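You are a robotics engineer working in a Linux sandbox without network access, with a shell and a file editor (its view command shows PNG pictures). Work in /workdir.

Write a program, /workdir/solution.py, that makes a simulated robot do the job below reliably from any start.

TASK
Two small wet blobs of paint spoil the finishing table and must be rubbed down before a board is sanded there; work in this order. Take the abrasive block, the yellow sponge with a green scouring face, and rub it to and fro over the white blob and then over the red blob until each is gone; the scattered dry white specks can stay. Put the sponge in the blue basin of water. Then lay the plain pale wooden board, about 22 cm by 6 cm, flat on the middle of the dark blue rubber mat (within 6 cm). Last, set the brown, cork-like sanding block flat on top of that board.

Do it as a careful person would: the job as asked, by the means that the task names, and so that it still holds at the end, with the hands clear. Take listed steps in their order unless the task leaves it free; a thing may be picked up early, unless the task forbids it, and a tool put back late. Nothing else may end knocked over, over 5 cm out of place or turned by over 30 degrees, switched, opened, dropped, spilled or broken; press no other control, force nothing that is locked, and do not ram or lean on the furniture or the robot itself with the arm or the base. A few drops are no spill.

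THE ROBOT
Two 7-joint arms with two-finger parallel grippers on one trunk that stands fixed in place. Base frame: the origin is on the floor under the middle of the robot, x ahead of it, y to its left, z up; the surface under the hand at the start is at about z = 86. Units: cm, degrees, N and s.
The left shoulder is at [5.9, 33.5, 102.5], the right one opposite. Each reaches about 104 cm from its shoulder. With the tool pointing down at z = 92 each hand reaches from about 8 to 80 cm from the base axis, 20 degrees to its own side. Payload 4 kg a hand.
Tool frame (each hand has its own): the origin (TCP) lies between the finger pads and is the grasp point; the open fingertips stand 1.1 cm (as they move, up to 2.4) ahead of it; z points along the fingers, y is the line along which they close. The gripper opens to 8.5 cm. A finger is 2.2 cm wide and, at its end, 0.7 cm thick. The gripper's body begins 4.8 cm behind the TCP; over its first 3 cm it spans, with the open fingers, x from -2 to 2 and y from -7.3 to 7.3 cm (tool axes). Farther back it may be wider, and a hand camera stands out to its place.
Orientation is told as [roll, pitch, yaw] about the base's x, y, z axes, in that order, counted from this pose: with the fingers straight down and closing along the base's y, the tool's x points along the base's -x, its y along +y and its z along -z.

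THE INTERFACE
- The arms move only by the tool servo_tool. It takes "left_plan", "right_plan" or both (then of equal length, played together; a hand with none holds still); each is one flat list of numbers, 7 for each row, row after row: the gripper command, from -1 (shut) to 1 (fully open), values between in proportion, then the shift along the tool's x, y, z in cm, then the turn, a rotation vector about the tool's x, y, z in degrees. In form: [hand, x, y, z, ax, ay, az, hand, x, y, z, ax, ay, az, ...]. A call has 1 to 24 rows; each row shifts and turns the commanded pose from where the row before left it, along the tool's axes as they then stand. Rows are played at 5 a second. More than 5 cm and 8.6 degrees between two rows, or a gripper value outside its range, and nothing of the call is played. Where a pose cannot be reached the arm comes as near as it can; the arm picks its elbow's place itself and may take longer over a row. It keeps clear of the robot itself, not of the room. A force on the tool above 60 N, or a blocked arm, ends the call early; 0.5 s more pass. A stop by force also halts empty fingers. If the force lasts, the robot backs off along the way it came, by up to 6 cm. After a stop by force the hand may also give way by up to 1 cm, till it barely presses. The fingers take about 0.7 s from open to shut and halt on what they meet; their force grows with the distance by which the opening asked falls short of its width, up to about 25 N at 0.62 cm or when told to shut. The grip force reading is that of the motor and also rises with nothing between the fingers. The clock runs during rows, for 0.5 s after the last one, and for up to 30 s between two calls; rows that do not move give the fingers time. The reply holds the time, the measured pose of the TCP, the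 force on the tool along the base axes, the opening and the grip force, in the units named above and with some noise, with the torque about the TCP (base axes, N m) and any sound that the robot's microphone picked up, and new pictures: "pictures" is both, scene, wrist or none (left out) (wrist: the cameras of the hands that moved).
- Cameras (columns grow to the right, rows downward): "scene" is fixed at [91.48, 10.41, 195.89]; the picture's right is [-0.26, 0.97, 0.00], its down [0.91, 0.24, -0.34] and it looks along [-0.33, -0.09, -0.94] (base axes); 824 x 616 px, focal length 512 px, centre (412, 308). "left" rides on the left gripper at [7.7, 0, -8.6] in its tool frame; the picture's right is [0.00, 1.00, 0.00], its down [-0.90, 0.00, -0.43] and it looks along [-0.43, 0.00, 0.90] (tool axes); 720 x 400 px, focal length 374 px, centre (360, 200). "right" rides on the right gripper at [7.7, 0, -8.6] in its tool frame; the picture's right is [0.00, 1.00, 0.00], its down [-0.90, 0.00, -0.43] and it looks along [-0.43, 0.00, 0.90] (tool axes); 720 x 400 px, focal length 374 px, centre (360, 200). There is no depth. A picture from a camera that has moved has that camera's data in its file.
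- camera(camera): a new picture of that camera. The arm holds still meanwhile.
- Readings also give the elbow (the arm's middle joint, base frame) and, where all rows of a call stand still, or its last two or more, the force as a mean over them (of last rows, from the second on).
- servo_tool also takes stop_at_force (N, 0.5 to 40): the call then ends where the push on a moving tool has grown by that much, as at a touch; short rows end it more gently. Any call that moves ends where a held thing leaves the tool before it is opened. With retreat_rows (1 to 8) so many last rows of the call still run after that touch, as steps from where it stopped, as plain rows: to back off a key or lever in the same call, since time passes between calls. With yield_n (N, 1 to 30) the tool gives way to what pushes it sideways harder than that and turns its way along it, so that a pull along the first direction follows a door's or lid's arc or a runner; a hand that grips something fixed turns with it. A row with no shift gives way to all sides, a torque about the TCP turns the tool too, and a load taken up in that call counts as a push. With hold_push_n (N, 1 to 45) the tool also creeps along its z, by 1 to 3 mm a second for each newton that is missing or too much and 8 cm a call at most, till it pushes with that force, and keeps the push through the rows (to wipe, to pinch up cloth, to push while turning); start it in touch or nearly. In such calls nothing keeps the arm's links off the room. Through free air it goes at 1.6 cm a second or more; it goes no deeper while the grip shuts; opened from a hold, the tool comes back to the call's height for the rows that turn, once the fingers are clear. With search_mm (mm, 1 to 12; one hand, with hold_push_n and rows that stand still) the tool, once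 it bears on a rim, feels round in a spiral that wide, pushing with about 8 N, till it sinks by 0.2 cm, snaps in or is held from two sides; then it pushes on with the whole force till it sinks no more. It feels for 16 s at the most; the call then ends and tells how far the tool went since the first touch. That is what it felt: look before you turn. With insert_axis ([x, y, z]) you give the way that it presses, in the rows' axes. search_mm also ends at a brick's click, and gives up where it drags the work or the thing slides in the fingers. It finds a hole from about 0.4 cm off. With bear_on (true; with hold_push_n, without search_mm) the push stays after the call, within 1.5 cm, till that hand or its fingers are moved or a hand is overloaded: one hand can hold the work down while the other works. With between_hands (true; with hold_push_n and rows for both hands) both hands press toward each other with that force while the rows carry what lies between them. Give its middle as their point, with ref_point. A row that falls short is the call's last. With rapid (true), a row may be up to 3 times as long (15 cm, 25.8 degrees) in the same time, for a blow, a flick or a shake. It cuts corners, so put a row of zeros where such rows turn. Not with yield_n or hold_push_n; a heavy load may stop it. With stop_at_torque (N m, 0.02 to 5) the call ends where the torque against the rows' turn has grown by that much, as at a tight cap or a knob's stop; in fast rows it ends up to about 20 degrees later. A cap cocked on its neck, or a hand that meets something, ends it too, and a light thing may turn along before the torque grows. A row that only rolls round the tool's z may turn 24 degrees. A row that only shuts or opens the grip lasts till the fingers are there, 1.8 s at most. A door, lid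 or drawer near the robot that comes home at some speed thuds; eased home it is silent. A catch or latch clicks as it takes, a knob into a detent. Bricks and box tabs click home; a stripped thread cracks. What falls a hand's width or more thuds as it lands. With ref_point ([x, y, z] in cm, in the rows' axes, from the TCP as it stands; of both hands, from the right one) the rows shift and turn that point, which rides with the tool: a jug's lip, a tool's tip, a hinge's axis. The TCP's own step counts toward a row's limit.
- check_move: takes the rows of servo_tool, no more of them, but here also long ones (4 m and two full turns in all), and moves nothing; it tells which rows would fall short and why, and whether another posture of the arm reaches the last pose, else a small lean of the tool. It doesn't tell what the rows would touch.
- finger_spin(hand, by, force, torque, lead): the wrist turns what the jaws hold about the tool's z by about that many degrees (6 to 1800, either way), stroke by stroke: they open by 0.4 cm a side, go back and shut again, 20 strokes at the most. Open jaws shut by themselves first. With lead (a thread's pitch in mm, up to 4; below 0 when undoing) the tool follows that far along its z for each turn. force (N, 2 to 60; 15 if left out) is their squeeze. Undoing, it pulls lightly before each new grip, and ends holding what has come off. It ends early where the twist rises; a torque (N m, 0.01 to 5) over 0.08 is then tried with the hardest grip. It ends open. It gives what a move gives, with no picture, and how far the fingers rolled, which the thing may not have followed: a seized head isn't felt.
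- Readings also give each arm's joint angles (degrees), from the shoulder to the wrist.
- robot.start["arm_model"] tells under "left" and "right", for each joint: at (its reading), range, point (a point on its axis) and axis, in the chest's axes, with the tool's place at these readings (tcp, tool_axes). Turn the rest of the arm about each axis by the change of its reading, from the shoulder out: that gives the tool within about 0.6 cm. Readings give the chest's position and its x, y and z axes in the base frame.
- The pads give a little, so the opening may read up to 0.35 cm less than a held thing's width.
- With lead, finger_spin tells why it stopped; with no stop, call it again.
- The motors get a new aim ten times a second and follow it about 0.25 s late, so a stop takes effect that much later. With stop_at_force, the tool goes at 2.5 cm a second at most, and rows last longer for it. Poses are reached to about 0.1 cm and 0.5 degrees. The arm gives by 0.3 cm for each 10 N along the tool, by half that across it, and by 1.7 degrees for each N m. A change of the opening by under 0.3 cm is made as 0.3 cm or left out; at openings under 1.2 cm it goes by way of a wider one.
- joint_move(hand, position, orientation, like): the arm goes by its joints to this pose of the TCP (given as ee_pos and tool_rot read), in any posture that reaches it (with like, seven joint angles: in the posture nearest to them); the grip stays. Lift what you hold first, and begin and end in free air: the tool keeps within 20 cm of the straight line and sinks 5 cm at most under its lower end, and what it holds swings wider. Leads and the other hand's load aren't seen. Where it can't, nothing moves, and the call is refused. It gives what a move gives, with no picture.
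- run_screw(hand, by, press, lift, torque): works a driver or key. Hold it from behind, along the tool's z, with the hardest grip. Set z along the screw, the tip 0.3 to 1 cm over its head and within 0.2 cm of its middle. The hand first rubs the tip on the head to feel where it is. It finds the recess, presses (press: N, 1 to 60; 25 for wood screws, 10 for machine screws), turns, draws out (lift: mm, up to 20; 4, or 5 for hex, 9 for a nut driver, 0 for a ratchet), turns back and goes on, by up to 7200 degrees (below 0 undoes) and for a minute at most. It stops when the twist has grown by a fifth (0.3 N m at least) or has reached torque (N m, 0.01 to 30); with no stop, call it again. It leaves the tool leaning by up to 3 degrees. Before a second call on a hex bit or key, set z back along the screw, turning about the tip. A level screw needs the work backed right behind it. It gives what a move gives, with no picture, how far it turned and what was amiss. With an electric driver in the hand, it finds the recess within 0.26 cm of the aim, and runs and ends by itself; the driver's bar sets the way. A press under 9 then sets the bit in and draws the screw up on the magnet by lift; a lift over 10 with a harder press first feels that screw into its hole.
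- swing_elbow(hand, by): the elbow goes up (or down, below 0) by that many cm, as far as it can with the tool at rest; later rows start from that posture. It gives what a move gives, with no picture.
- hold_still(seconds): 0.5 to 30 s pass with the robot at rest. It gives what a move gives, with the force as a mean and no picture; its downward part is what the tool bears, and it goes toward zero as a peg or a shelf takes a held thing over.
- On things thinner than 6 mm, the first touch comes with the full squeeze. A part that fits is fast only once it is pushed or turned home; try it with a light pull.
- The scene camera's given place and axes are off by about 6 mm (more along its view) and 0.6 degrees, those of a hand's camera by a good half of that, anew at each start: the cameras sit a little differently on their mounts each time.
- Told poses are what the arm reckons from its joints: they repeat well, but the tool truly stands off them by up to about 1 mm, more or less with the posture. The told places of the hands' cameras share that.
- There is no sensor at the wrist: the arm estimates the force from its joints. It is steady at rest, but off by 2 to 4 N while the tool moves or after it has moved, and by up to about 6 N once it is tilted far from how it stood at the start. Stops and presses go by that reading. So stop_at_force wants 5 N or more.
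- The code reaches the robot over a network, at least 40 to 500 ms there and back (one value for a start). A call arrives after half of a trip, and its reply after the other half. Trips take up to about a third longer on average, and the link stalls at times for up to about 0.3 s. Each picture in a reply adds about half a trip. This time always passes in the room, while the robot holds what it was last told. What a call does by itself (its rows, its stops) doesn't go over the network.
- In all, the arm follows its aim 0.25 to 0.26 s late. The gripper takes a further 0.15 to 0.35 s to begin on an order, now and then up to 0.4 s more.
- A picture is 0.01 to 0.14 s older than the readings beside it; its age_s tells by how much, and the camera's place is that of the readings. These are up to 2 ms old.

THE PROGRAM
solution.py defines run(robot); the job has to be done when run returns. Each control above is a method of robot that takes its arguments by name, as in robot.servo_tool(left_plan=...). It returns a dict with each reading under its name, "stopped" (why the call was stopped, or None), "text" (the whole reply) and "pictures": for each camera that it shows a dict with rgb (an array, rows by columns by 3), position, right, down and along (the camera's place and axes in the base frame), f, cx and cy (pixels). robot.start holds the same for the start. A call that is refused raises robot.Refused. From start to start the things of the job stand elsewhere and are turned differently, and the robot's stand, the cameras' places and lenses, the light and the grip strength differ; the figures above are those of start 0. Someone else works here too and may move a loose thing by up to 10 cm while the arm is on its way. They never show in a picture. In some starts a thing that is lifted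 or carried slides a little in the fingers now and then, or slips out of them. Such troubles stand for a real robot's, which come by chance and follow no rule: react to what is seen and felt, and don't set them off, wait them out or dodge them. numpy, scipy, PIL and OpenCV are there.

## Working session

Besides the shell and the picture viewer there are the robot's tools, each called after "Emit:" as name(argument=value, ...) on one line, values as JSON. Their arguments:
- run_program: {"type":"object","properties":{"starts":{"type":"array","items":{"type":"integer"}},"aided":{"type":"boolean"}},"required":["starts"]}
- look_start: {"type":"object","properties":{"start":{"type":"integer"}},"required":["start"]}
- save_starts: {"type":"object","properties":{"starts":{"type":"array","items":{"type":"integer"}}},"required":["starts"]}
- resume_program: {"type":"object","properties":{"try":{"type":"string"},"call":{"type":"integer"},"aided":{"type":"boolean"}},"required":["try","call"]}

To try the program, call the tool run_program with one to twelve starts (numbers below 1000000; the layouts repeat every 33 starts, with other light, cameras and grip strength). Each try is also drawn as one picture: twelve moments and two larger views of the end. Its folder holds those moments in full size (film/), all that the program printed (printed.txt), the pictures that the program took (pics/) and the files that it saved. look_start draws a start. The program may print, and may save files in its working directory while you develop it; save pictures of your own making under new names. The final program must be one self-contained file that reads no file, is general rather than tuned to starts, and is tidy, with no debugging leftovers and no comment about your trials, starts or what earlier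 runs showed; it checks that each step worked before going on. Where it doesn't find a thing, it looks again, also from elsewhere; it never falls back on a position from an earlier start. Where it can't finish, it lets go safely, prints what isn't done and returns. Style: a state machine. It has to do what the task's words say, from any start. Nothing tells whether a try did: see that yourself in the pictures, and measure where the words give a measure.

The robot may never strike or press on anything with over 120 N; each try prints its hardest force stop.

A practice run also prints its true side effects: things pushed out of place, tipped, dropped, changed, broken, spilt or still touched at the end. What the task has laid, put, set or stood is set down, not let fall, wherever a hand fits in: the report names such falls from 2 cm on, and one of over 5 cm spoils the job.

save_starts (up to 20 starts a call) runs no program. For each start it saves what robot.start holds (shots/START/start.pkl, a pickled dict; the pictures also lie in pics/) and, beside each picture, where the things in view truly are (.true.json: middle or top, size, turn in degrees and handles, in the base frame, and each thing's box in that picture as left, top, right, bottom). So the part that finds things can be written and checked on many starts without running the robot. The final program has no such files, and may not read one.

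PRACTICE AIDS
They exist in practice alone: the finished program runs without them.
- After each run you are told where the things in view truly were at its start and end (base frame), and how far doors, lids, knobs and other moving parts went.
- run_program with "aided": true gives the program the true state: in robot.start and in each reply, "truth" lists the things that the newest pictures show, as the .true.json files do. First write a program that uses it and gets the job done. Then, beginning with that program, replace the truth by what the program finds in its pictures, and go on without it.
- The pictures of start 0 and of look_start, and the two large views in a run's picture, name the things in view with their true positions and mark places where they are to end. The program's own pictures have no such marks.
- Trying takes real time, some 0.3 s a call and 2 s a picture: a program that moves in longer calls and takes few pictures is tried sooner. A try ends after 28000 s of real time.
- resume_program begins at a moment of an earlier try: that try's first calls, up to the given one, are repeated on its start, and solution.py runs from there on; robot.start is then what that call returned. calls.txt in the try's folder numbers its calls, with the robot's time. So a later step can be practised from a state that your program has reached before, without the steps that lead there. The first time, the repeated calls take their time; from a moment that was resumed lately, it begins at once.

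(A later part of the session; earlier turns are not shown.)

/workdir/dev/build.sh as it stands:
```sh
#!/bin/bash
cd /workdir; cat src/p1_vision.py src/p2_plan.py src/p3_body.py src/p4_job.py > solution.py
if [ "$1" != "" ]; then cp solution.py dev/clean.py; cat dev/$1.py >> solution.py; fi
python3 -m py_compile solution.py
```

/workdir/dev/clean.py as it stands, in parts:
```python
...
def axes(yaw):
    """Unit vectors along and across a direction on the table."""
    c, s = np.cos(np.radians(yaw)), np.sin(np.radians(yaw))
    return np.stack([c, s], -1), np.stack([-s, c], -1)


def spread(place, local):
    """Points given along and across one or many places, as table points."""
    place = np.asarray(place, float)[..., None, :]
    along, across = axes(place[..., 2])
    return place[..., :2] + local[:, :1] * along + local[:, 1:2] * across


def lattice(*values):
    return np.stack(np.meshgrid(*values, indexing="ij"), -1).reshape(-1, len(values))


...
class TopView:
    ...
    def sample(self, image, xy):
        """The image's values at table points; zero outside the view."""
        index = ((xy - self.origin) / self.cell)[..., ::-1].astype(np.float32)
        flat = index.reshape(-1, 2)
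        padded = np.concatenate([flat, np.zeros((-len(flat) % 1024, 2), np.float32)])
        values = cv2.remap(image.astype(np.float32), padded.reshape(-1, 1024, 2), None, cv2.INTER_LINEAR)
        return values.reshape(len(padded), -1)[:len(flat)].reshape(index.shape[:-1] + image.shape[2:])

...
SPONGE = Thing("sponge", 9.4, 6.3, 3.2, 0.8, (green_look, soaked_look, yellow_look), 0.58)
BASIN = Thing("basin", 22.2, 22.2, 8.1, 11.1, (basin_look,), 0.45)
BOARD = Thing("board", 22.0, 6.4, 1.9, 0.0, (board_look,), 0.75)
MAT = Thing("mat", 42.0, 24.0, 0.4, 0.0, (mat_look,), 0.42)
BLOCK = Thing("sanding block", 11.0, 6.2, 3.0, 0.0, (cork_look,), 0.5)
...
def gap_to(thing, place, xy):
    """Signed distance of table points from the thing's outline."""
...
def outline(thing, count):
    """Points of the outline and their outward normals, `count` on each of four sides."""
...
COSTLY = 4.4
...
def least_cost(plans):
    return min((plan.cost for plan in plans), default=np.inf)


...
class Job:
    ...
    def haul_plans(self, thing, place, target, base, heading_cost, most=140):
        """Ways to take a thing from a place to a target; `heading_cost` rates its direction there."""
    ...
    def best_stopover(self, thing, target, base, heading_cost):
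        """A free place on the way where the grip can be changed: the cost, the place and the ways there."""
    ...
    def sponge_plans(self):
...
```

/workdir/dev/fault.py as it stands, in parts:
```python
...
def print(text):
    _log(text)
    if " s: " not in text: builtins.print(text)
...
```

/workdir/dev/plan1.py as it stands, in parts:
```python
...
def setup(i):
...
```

Emit:
run_program(starts=[33,38])

```text
start 33: the program ran to its end; ended at 789 s after 291 calls; force stops 0; side effects: none; picture: runs/020_start33/film.png
truly, at the start (base frame, cm): grout sponge middle [37.1, 2.9, 87.6]; water basin middle [63.9, 28.3, 90.0], turned -4.0 degrees; maple offcut middle [59.8, -21.8, 86.9], turned -120.0 degrees; sanding mat middle [87.0, -11.5, 86.2], turned 102.0 degrees; sanding block middle [34.2, -7.4, 87.5], turned 0.0 degrees; caulking gun trigger middle [37.5, -30.4, 87.8], turned to -0.0 degrees (shut 0.0, open 20.0); caulking gun middle [36.3, -36.3, 88.1], turned 10.0 degrees; tack cloth middle [31.8, 39.6, 86.3], its own corners [[39.0, 48.6, 86.4], [23.4, 46.9, 86.3], [24.8, 31.2, 86.3], [40.4, 32.9, 86.4]], 100% lying open
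truly, at the end (base frame, cm): grout sponge middle [63.3, 28.6, 88.0]; water basin middle [63.9, 28.3, 90.0], turned -4.0 degrees; maple offcut middle [87.6, -10.6, 87.3], turned -166.0 degrees; sanding mat middle [87.0, -11.5, 86.2], turned 102.0 degrees; sanding block middle [88.0, -10.2, 89.8], turned 14.0 degrees; caulking gun middle [36.3, -36.3, 88.1], turned 10.0 degrees; tack cloth middle [31.8, 39.6, 86.3], its own corners [[39.0, 48.6, 86.4], [23.4, 46.9, 86.3], [24.8, 31.2, 86.3], [40.4, 32.9, 86.4]], 100% lying open; nozzle cap middle [34.9, -59.9, 88.8], turned 10.0 degrees; caulking gun trigger middle [37.5, -30.4, 87.8], turned to -0.0 degrees (shut 0.0, open 20.0)
truly, parts that move: caulking gun trigger turns from 0 (shut) to 20 (open) degrees: -0 at the start, -0 to -0 on the way, -0 at the end; plinth frame turns from -1 (shut) to 1 (open) degrees: -1 at the start, -1 to -1 on the way, -1 at the end; spray bottle trigger turns from 0 (shut) to 20 (open) degrees: -0 at the start, -0 to -0 on the way, -0 at the end
  trouble: the sponge has left the hand
  trouble: fault at sponge
  trouble: fault at sponge
  trouble: fault at board
  trouble: fault at board
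  trouble: the board has left the hand
  trouble: fault at sanding block
  trouble: fault at sanding block
The job is done.

start 38: the program ran to its end; ended at 738 s after 296 calls; force stops 0; side effects: none; picture: runs/020_start38/film.png
truly, at the start (base frame, cm): grout sponge middle [24.4, 12.9, 87.6]; water basin middle [64.8, 28.2, 90.0], turned -12.0 degrees; maple offcut middle [70.3, -20.6, 86.9], turned -104.0 degrees; sanding mat middle [90.6, -11.7, 86.2], turned 94.0 degrees; sanding block middle [26.0, -5.8, 87.5], turned 111.0 degrees; caulking gun trigger middle [37.5, -35.4, 87.8], turned to -0.0 degrees (shut 0.0, open 20.0); caulking gun middle [36.3, -41.2, 88.1], turned 10.0 degrees; tack cloth middle [31.8, 34.7, 86.3], its own corners [[39.0, 43.6, 86.4], [23.3, 41.9, 86.3], [24.8, 26.2, 86.3], [40.4, 27.9, 86.4]], 100% lying open
truly, at the end (base frame, cm): grout sponge middle [65.0, 28.7, 88.0]; water basin middle [64.8, 28.2, 90.0], turned -12.0 degrees; maple offcut middle [90.0, -12.0, 87.3], turned -149.0 degrees; sanding mat middle [90.6, -11.7, 86.2], turned 94.0 degrees; sanding block middle [90.2, -12.0, 89.8], turned 31.0 degrees; caulking gun middle [36.3, -41.2, 88.1], turned 10.0 degrees; caulking gun trigger middle [37.5, -35.4, 87.8], turned to -0.0 degrees (shut 0.0, open 20.0); tack cloth middle [31.8, 34.7, 86.3], its own corners [[39.0, 43.6, 86.4], [23.3, 41.9, 86.3], [24.8, 26.2, 86.3], [40.4, 27.9, 86.4]], 100% lying open; nozzle cap middle [34.9, -64.9, 88.8], turned 10.0 degrees
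truly, parts that move: caulking gun trigger turns from 0 (shut) to 20 (open) degrees: -0 at the start, -0 to -0 on the way, -0 at the end; plinth frame turns from -1 (shut) to 1 (open) degrees: -1 at the start, -1 to -1 on the way, -1 at the end
  trouble: the sponge has left the hand
  trouble: fault at sponge
  trouble: fault at sponge
  trouble: the board has been moved
  trouble: the board has left the hand
  trouble: fault at board
  trouble: fault at board
  trouble: fault at sanding block
  trouble: fault at sanding block
The job is done.
```

```bash
cd /workdir && python3 dev/mkfault.py search && dev/build.sh fault
```

```text
(no output)
```

Emit:
run_program(starts=[32,47,36])

```text
start 32: the program ran to its end; ended at 493 s after 179 calls; force stops 0; side effects: none; picture: runs/021_start32/film.png
truly, at the start (base frame, cm): grout sponge middle [26.7, 4.3, 87.6]; water basin middle [56.6, 30.0, 90.0], turned -87.0 degrees; maple offcut middle [59.0, -28.9, 86.9], turned 102.0 degrees; sanding mat middle [87.5, -13.1, 86.2], turned -96.0 degrees; sanding block middle [26.4, -14.5, 87.5], turned -166.0 degrees; tack cloth middle [31.8, 29.6, 86.3], its own corners [[39.0, 38.6, 86.4], [23.4, 36.9, 86.3], [24.8, 21.2, 86.3], [40.4, 22.9, 86.4]], 100% lying open; caulking gun trigger middle [37.5, -40.4, 87.8], turned to -0.0 degrees (shut 0.0, open 20.0); caulking gun middle [36.3, -46.3, 88.1], turned 10.0 degrees
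truly, at the end (base frame, cm): grout sponge middle [56.6, 29.7, 88.0]; water basin middle [56.6, 30.0, 90.0], turned -87.0 degrees; maple offcut middle [86.3, -12.4, 87.3], turned 147.0 degrees; sanding mat middle [87.5, -13.1, 86.2], turned -96.0 degrees; sanding block middle [87.0, -12.8, 89.8], turned -34.0 degrees; caulking gun middle [36.3, -46.3, 88.1], turned 10.0 degrees; caulking gun trigger middle [37.5, -40.4, 87.8], turned to -0.0 degrees (shut 0.0, open 20.0); tack cloth middle [31.8, 29.6, 86.3], its own corners [[39.0, 38.6, 86.4], [23.4, 36.9, 86.3], [24.8, 21.2, 86.3], [40.4, 22.9, 86.4]], 100% lying open; nozzle cap middle [34.9, -69.9, 88.8], turned 10.0 degrees
truly, parts that move: caulking gun trigger turns from 0 (shut) to 20 (open) degrees: -0 at the start, -0 to -0 on the way, -0 at the end; plinth frame turns from -1 (shut) to 1 (open) degrees: -1 at the start, -1 to -1 on the way, -1 at the end
search sponge -> [26.8  3.4  5.9]
search board -> [ 58.6 -28.1 103. ]
search sanding block -> [ 25.9 -15.5  14.5]
The job is done.

start 47: the program ran to its end; ended at 671 s after 241 calls; force stops 0; side effects: none; picture: runs/021_start47/film.png
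truly, at the start (base frame, cm): grout sponge middle [36.6, 5.4, 87.6]; water basin middle [61.3, 28.0, 90.0], turned 154.0 degrees; maple offcut middle [71.4, -30.9, 86.9], turned -102.0 degrees; sanding mat middle [98.3, -12.1, 86.2], turned -95.0 degrees; sanding block middle [34.6, -13.0, 87.5], turned -136.0 degrees; caulking gun trigger middle [42.5, -40.4, 87.8], turned to -0.0 degrees (shut 0.0, open 20.0); tack cloth middle [36.8, 29.6, 86.3], its own corners [[44.0, 38.5, 86.4], [28.4, 36.8, 86.3], [29.8, 21.2, 86.3], [45.4, 22.9, 86.4]], 100% lying open; caulking gun middle [41.3, -46.3, 88.1], turned 10.0 degrees
truly, at the end (base frame, cm): grout sponge middle [61.0, 27.6, 88.0]; water basin middle [61.3, 28.0, 90.0], turned 154.0 degrees; maple offcut middle [98.0, -11.8, 87.3], turned -165.0 degrees; sanding mat middle [98.3, -12.1, 86.2], turned -95.0 degrees; sanding block middle [97.9, -11.6, 89.8], turned -165.0 degrees; caulking gun middle [41.3, -46.3, 88.1], turned 10.0 degrees; caulking gun trigger middle [42.5, -40.4, 87.8], turned to -0.0 degrees (shut 0.0, open 20.0); tack cloth middle [36.8, 29.6, 86.3], its own corners [[44.0, 38.5, 86.4], [28.4, 36.8, 86.3], [29.8, 21.2, 86.3], [45.4, 22.9, 86.4]], 100% lying open; nozzle cap middle [39.9, -69.9, 88.8], turned 10.0 degrees
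truly, parts that move: caulking gun trigger turns from 0 (shut) to 20 (open) degrees: -0 at the start, -0 to -0 on the way, -0 at the end; plinth frame turns from -1 (shut) to 1 (open) degrees: -1 at the start, -1 to -1 on the way, -1 at the end
search sponge -> [ 36.5   5.7 140.3]
search board -> [ 71.3 -31.   77.1]
  trouble: the board has left the hand
search sanding block -> [ 34.5 -12.6  43.7]
The job is done.

start 36: the program ran to its end; ended at 491 s after 187 calls; force stops 0; side effects: none; picture: runs/021_start36/film.png
truly, at the start (base frame, cm): grout sponge middle [22.5, 15.3, 87.6]; water basin middle [59.1, 39.5, 90.0], turned 63.0 degrees; maple offcut middle [54.1, -26.4, 86.9], turned 93.0 degrees; sanding mat middle [86.4, -12.9, 86.2], turned -76.0 degrees; sanding block middle [29.1, 1.2, 87.5], turned -174.0 degrees; caulking gun trigger middle [37.5, -30.4, 87.8], turned to -0.0 degrees (shut 0.0, open 20.0); tack cloth middle [31.8, 39.6, 86.3], its own corners [[39.0, 48.6, 86.4], [23.4, 46.9, 86.3], [24.8, 31.2, 86.3], [40.4, 32.9, 86.4]], 100% lying open; caulking gun middle [36.3, -36.3, 88.1], turned 10.0 degrees
truly, at the end (base frame, cm): grout sponge middle [59.4, 39.4, 88.0]; water basin middle [59.1, 39.5, 90.0], turned 63.0 degrees; maple offcut middle [86.4, -13.4, 87.3], turned 33.0 degrees; sanding mat middle [86.4, -12.9, 86.2], turned -76.0 degrees; sanding block middle [86.5, -13.1, 89.8], turned -147.0 degrees; caulking gun middle [36.3, -36.3, 88.1], turned 10.0 degrees; tack cloth middle [31.8, 39.6, 86.3], its own corners [[39.0, 48.6, 86.4], [23.4, 46.9, 86.3], [24.8, 31.2, 86.3], [40.4, 32.9, 86.4]], 100% lying open; nozzle cap middle [34.9, -59.9, 88.8], turned 10.0 degrees; caulking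 gun trigger middle [37.5, -30.4, 87.8], turned to -0.0 degrees (shut 0.0, open 20.0)
truly, parts that move: caulking gun trigger turns from 0 (shut) to 20 (open) degrees: -0 at the start, -0 to -0 on the way, -0 at the end; plinth frame turns from -1 (shut) to 1 (open) degrees: -1 at the start, -1 to -1 on the way, -1 at the end
search sponge -> [22.7 15.4 92.5]
search board -> [ 54.2 -26.3  92.8]
search sanding block -> [29.3  0.5  8.1]
The job is done.
```

```bash
cd /workdir && dev/build.sh && cat dev/plan1.py dev/plan2.py
```

```text
import sys,pickle,json,time
exec(open('solution.py').read())
np.set_printoptions(precision=0,suppress=True,linewidth=200)
NM={'grout sponge':SPONGE,'water basin':BASIN,'maple offcut':BOARD,'sanding mat':MAT,'sanding block':BLOCK}
def truth(t):
    if 'corners' in t:
        c=np.array(t['corners']); e=[c[1]-c[0],c[2]-c[1]]; e.sort(key=lambda v:-np.hypot(*v[:2]))
        return np.array([*t['centre'][:2],np.degrees(np.arctan2(e[0][1],e[0][0]))])
    return np.array([*t['centre'][:2],t['yaw']])
class R: pass
def setup(i):
    r=R(); r.start=pickle.load(open(f'shots/{i}/start.pkl','rb'))
    T={t['name']:t for t in json.load(open(f'shots/{i}/pics/000_scene.true.json'))['things']}
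    j=Job(r); cam=Camera(r.start['pictures']['scene']); cam.balance()
    j.places={th:truth(T[n]) for n,th in NM.items()}
    j.blobs={c:find_blob(cam,p) for c,p in PAINTS.items()}
    for h in HANDS:
        for part in j.body.parts(h,True): cam.hide(part)
    hid=cv2.dilate(1-cam.free,np.ones((15,15),np.uint8))>0
    cam.rgb[hid]=np.exp(np.array([TABLE_COLOUR[0]+TABLE_COLOUR[1],TABLE_COLOUR[0],TABLE_COLOUR[0]+TABLE_COLOUR[2]])-np.array([cam.tone[0]+cam.tone[1],cam.tone[0],cam.tone[0]+cam.tone[2]]))-4
    cam.free[:]=1
    j.room=Room(cam,[*j.places.items(),*((BLOB,[*xy,0.]) for xy in j.blobs.values() if xy is not None)])
    for h in HANDS:
        arm=j.body.arms[h]; pose=np.array([arm.shoulder[0] + 26, arm.shoulder[1] * 1.35, TABLE + 36, 0, 0])
        P=arm.postures(pose[None])[0]; j.body.reading[h+'_joint angles']=np.degrees(P[np.abs(P[:, [2, 4, 6]]).sum(1).argmin()])
    return j
def sh(pl):
    if not pl: return 'NONE',None
    p=min(pl,key=lambda p:p.cost); r=p.route
    return '%s c%.1f t%d h%d>%d z%d q%s'%(p.hand[0],p.cost,r[0,4],wrap(r[0,3]),wrap(r[0,3])+r[-1,3]-r[0,3],r[4,2]-86,np.degrees(p.joints).round().astype(int)[[0,2,4,5,6]].tolist()),p
if __name__=='__main__':
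  for i in map(int,sys.argv[1:]):
    j=setup(i); t=time.time()
    a,_=sh(j.sponge_plans()); j.places.pop(SPONGE)
    mid=j.places[MAT]; bc=np.full(12,6.)
    for p in j.haul_plans(BLOCK,mid,88.3,lambda h:0.,250):
        k=round(p.route[-1,3]/15)%12; bc[k]=min(bc[k],p.cost)
    b,p=sh(j.haul_plans(BOARD,mid,86.4,lambda h:bc[round(h/15)%12]))
    c='-'
    if p:
        j.places[BOARD]=np.array([*mid[:2],p.route[-1,3]])
        c,_=sh(j.haul_plans(BLOCK,mid,88.3,j.crossing_cost))
    print(i,a,'|',b,'|',c,'%.0fs'%(time.time()-t),flush=True)
import sys; sys.path.insert(0,'dev')
from plan1 import *
import plan1
for i in map(int,sys.argv[1:]):
    j=setup(i); t=time.time()
    a,_=sh(j.sponge_plans()); j.places.pop(SPONGE)
    mid=j.places[MAT]; j.block_costs[:]=6
    for p in j.haul_plans(BLOCK,j.places[BLOCK],mid,88.3,lambda h:0.,250):
        k=round(p.route[-1,3]/15)%12; j.block_costs[k]=min(j.block_costs[k],p.cost)
    b,p=sh(j.haul_plans(BOARD,j.places[BOARD],mid,86.4,j.board_cost))
    c='-';d=''
    if p:
        j.places[BOARD]=np.array([*mid[:2],p.route[-1,3]])
        pl=j.haul_plans(BLOCK,j.places[BLOCK],mid,88.3,j.block_cost)
        c,_=sh(pl)
        if least_cost(pl)>COSTLY:
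            cost,spot,there=j.best_stopover(BLOCK,mid,88.3,j.block_cost)
            d='\n     stop %.1f %s %s | %s'%(cost,spot,sh(there)[0],sh(j.haul_plans(BLOCK,spot,mid,88.3,j.block_cost))[0] if spot is not None else '')
    print(i,a[:24],'|',b,'|',c,'%.0fs'%(time.time()-t),d,flush=True)
```

```bash
cd /workdir && cat > dev/plan3.py <<'E'
import sys,os; sys.path.insert(0,'dev')
os.environ['OMP_NUM_THREADS']='1'; os.environ['OPENBLAS_NUM_THREADS']='1'
from plan1 import *
from multiprocessing import Pool
def free(j,th,p):
    pts=spread(p,np.concatenate([outline(th,8)[0],lattice(np.linspace(-.35,.35,5)*th.length,np.linspace(-.3,.3,3)*th.width)]))
    if pts[:,0].min()<18: return False
    if j.room.view.sample(j.room.clutter,pts).max()>0.6 and th is not MAT: return False
    if th is MAT and j.room.view.sample(j.room.clutter,pts).mean()>0.15: return False
    for o,q in j.places.items():
        if o is not th and gap_to(o,q,pts).min()<2: return False
    return all(gap_to(th,p,xy)>5 for xy in j.blobs.values() if xy is not None)
def cost(j,th,mid,base,hc):
    pl=j.haul_plans(th,j.places[th],mid,base,hc); c=least_cost(pl); tag=''
    if c>COSTLY:
        c2,spot,there=j.best_stopover(th,mid,base,hc)
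        if c2+1<c: return c2,'*',j.haul_plans(th,spot,mid,base,hc)
    return c,tag,pl
def one(seed):
    rng=np.random.default_rng(seed); i=seed%33
    j=setup(i); j.blobs={k:v for k,v in j.blobs.items() if v is not None}
    for th in (MAT,BASIN,BOARD,BLOCK,SPONGE):
        for _ in range(30):
            p=j.places[th]+[*(axes(rng.uniform(0,360))[0]*rng.uniform(3,10)),rng.uniform(-90,90)*(0.2 if th is MAT else 1)]
            if free(j,th,p): j.places[th]=p; break
    P=dict(j.places)
    a=least_cost(j.sponge_plans()); j.places.pop(SPONGE)
    mid=j.places[MAT]; j.block_costs[:]=6
    for p in j.haul_plans(BLOCK,j.places[BLOCK],mid,88.3,lambda h:0.,250):
        k=round(p.route[-1,3]/15)%12; j.block_costs[k]=min(j.block_costs[k],p.cost)
    b,tb,pl=cost(j,BOARD,mid,86.4,j.board_cost); c,tc=np.nan,''
    if pl:
        j.places[BOARD]=np.array([*mid[:2],min(pl,key=lambda p:p.cost).route[-1,3]])
        c,tc,_=cost(j,BLOCK,mid,88.3,j.block_cost)
    return '%d L%d sponge %.1f board %.1f%s block %.1f%s'%(seed,i,a,b,tb,c,tc)+('' if a<8 and b<13 and c<11 else '   '+' '.join('%s%s'%(t.name[-5:],p) for t,p in P.items()))
if __name__=='__main__':
    cv2.setNumThreads(1)
    for o in Pool(2).imap(one,range(int(sys.argv[1]),int(sys.argv[2]))): print(o,flush=True)
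E
(time python3 dev/plan3.py 0 66) > /tmp/plan3.txt 2>&1; cat /tmp/plan3.txt
```

```text
0 L0 sponge 2.0 board 4.3 block 3.1
1 L1 sponge 1.5 board 8.4 block 4.6*
2 L2 sponge 1.6 board 4.8 block 2.3
3 L3 sponge 1.0 board 4.1 block 2.3
4 L4 sponge 1.0 board 8.4 block 5.2*
5 L5 sponge 1.0 board 5.0 block 3.2
6 L6 sponge 0.9 board 3.5 block 1.7
7 L7 sponge 0.8 board 5.7 block 2.7
8 L8 sponge 0.8 board 4.6 block 2.1
9 L9 sponge 1.6 board 3.9 block 2.2
10 L10 sponge 1.1 board 5.7 block 3.0
11 L11 sponge 1.5 board 9.8* block 5.9*
12 L12 sponge 0.9 board 4.9 block 2.5
13 L13 sponge 1.4 board 4.8 block 3.1
14 L14 sponge 1.0 board 15.5* block 7.8*   ponge[ 32.   5. 167.] basin[ 66.  22. 163.] board[  72.  -39. -108.] mat[101. -17. -88.] block[  30.  -20. -154.]
15 L15 sponge 1.0 board 6.9 block 3.7*
16 L16 sponge 1.2 board 3.5 block 1.9
17 L17 sponge 1.1 board 5.3 block 3.7
18 L18 sponge 0.8 board 6.5 block 3.4
19 L19 sponge 1.1 board 8.8 block 3.4*
20 L20 sponge 1.0 board 3.7 block 1.7
21 L21 sponge 1.3 board 6.3 block 2.9
22 L22 sponge 1.7 board 5.1 block 3.6
23 L23 sponge 1.2 board 5.8 block 3.3*
24 L24 sponge 1.6 board 5.8 block 4.3
25 L25 sponge 1.0 board 5.9 block 4.1
26 L26 sponge 1.7 board 3.7 block 2.3
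27 L27 sponge 1.5 board 4.4 block 2.6
28 L28 sponge 2.4 board 8.7 block inf   ponge[  79.  -21. -222.] basin[ 70. -38. -65.] board[79. 23. 25.] mat[ 38.  24. 176.] block[  87.    4. -111.]
29 L29 sponge 1.1 board 8.9 block 3.8*
30 L30 sponge 1.0 board 6.5 block 3.8*
31 L31 sponge 0.8 board 4.4 block 2.6
32 L32 sponge 1.0 board 9.4 block 4.2*
33 L0 sponge 0.9 board 6.6 block 5.0
34 L1 sponge 1.4 board 9.1 block 5.5*
35 L2 sponge 0.8 board 7.9 block 4.6*
36 L3 sponge 2.2 board 11.9* block 3.7*
37 L4 sponge 3.0 board 7.3 block 5.7*
38 L5 sponge 1.4 board 5.1 block 3.4
39 L6 sponge 1.0 board 3.3 block 2.1
40 L7 sponge 0.8 board 4.5 block 3.1
41 L8 sponge 0.8 board 4.5 block 3.3
42 L9 sponge 1.1 board 4.7 block 3.0
43 L10 sponge 1.1 board 5.2 block 2.9
44 L11 sponge 1.9 board 6.5 block 4.4
45 L12 sponge 0.7 board 5.5 block 3.2
46 L13 sponge 1.6 board 5.3 block 3.6
47 L14 sponge 1.1 board 9.1 block 5.3*
48 L15 sponge 1.0 board 3.8 block 1.9
49 L16 sponge 0.9 board 4.5 block 2.9
50 L17 sponge 1.2 board 8.0 block 4.8*
51 L18 sponge 0.7 board 4.7 block 3.0
52 L19 sponge 0.9 board 7.5 block 3.8*
53 L20 sponge 0.9 board 3.3 block 2.3
54 L21 sponge 1.2 board 3.5 block 1.9
55 L22 sponge 0.9 board 4.8 block 2.9
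56 L23 sponge 0.9 board 4.8 block 3.3
57 L24 sponge 1.7 board 10.4* block 4.8*
58 L25 sponge 0.9 board 9.8 block 6.4*
59 L26 sponge 1.8 board 3.5 block 2.2
60 L27 sponge 1.2 board 4.4 block 2.8
61 L28 sponge 2.7 board 5.2 block 4.0
62 L29 sponge 1.0 board 4.6 block 3.6
63 L30 sponge 1.1 board 3.7 block 2.2
64 L31 sponge 1.0 board 4.2 block 2.3
65 L32 sponge 1.4 board 5.6 block 3.0

real	3m31.506s
user	6m48.778s
sys	0m7.738s
```

```bash
cd /workdir && dev/build.sh && awk 'length>120{print FILENAME": "FNR": "length}' solution.py; python3 -m pyflakes solution.py 2>&1 | head; python3 - <<'E'
import ast,re,collections
src=open('/workdir/solution.py').read()
t=ast.parse(src)
names=set()
for n in ast.walk(t):
    if isinstance(n,(ast.FunctionDef,ast.ClassDef)): names.add(n.name)
    if isinstance(n,ast.Name) and isinstance(n.ctx,ast.Store): names.add(n.id)
    if isinstance(n,ast.Attribute) and isinstance(n.ctx,ast.Store): names.add(n.attr)
print([n for n in names if len(re.findall(r'\b'+n+r'\b',src))<2])
E
grep -n "#" solution.py | grep -v -- "----" ; grep -niE "trial|start [0-9]|earlier|debug|open\(|pickle|truth" solution.py; wc -l solution.py; md5sum solution.py
```

```text
python3.13: No module named pyflakes
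[]
152:# Each look gives two images: how much a point is like the thing, and a measure that drops
153:# by about one across the thing's outline.
201:# `sure` is the quality of fit from which a find counts wherever it lies.
939:# Ends of the strokes, along and across the sponge: a middle lane and one on either side.
1592 solution.py
72d53562c753fa3fea78c1f6b1d08106  solution.py
```

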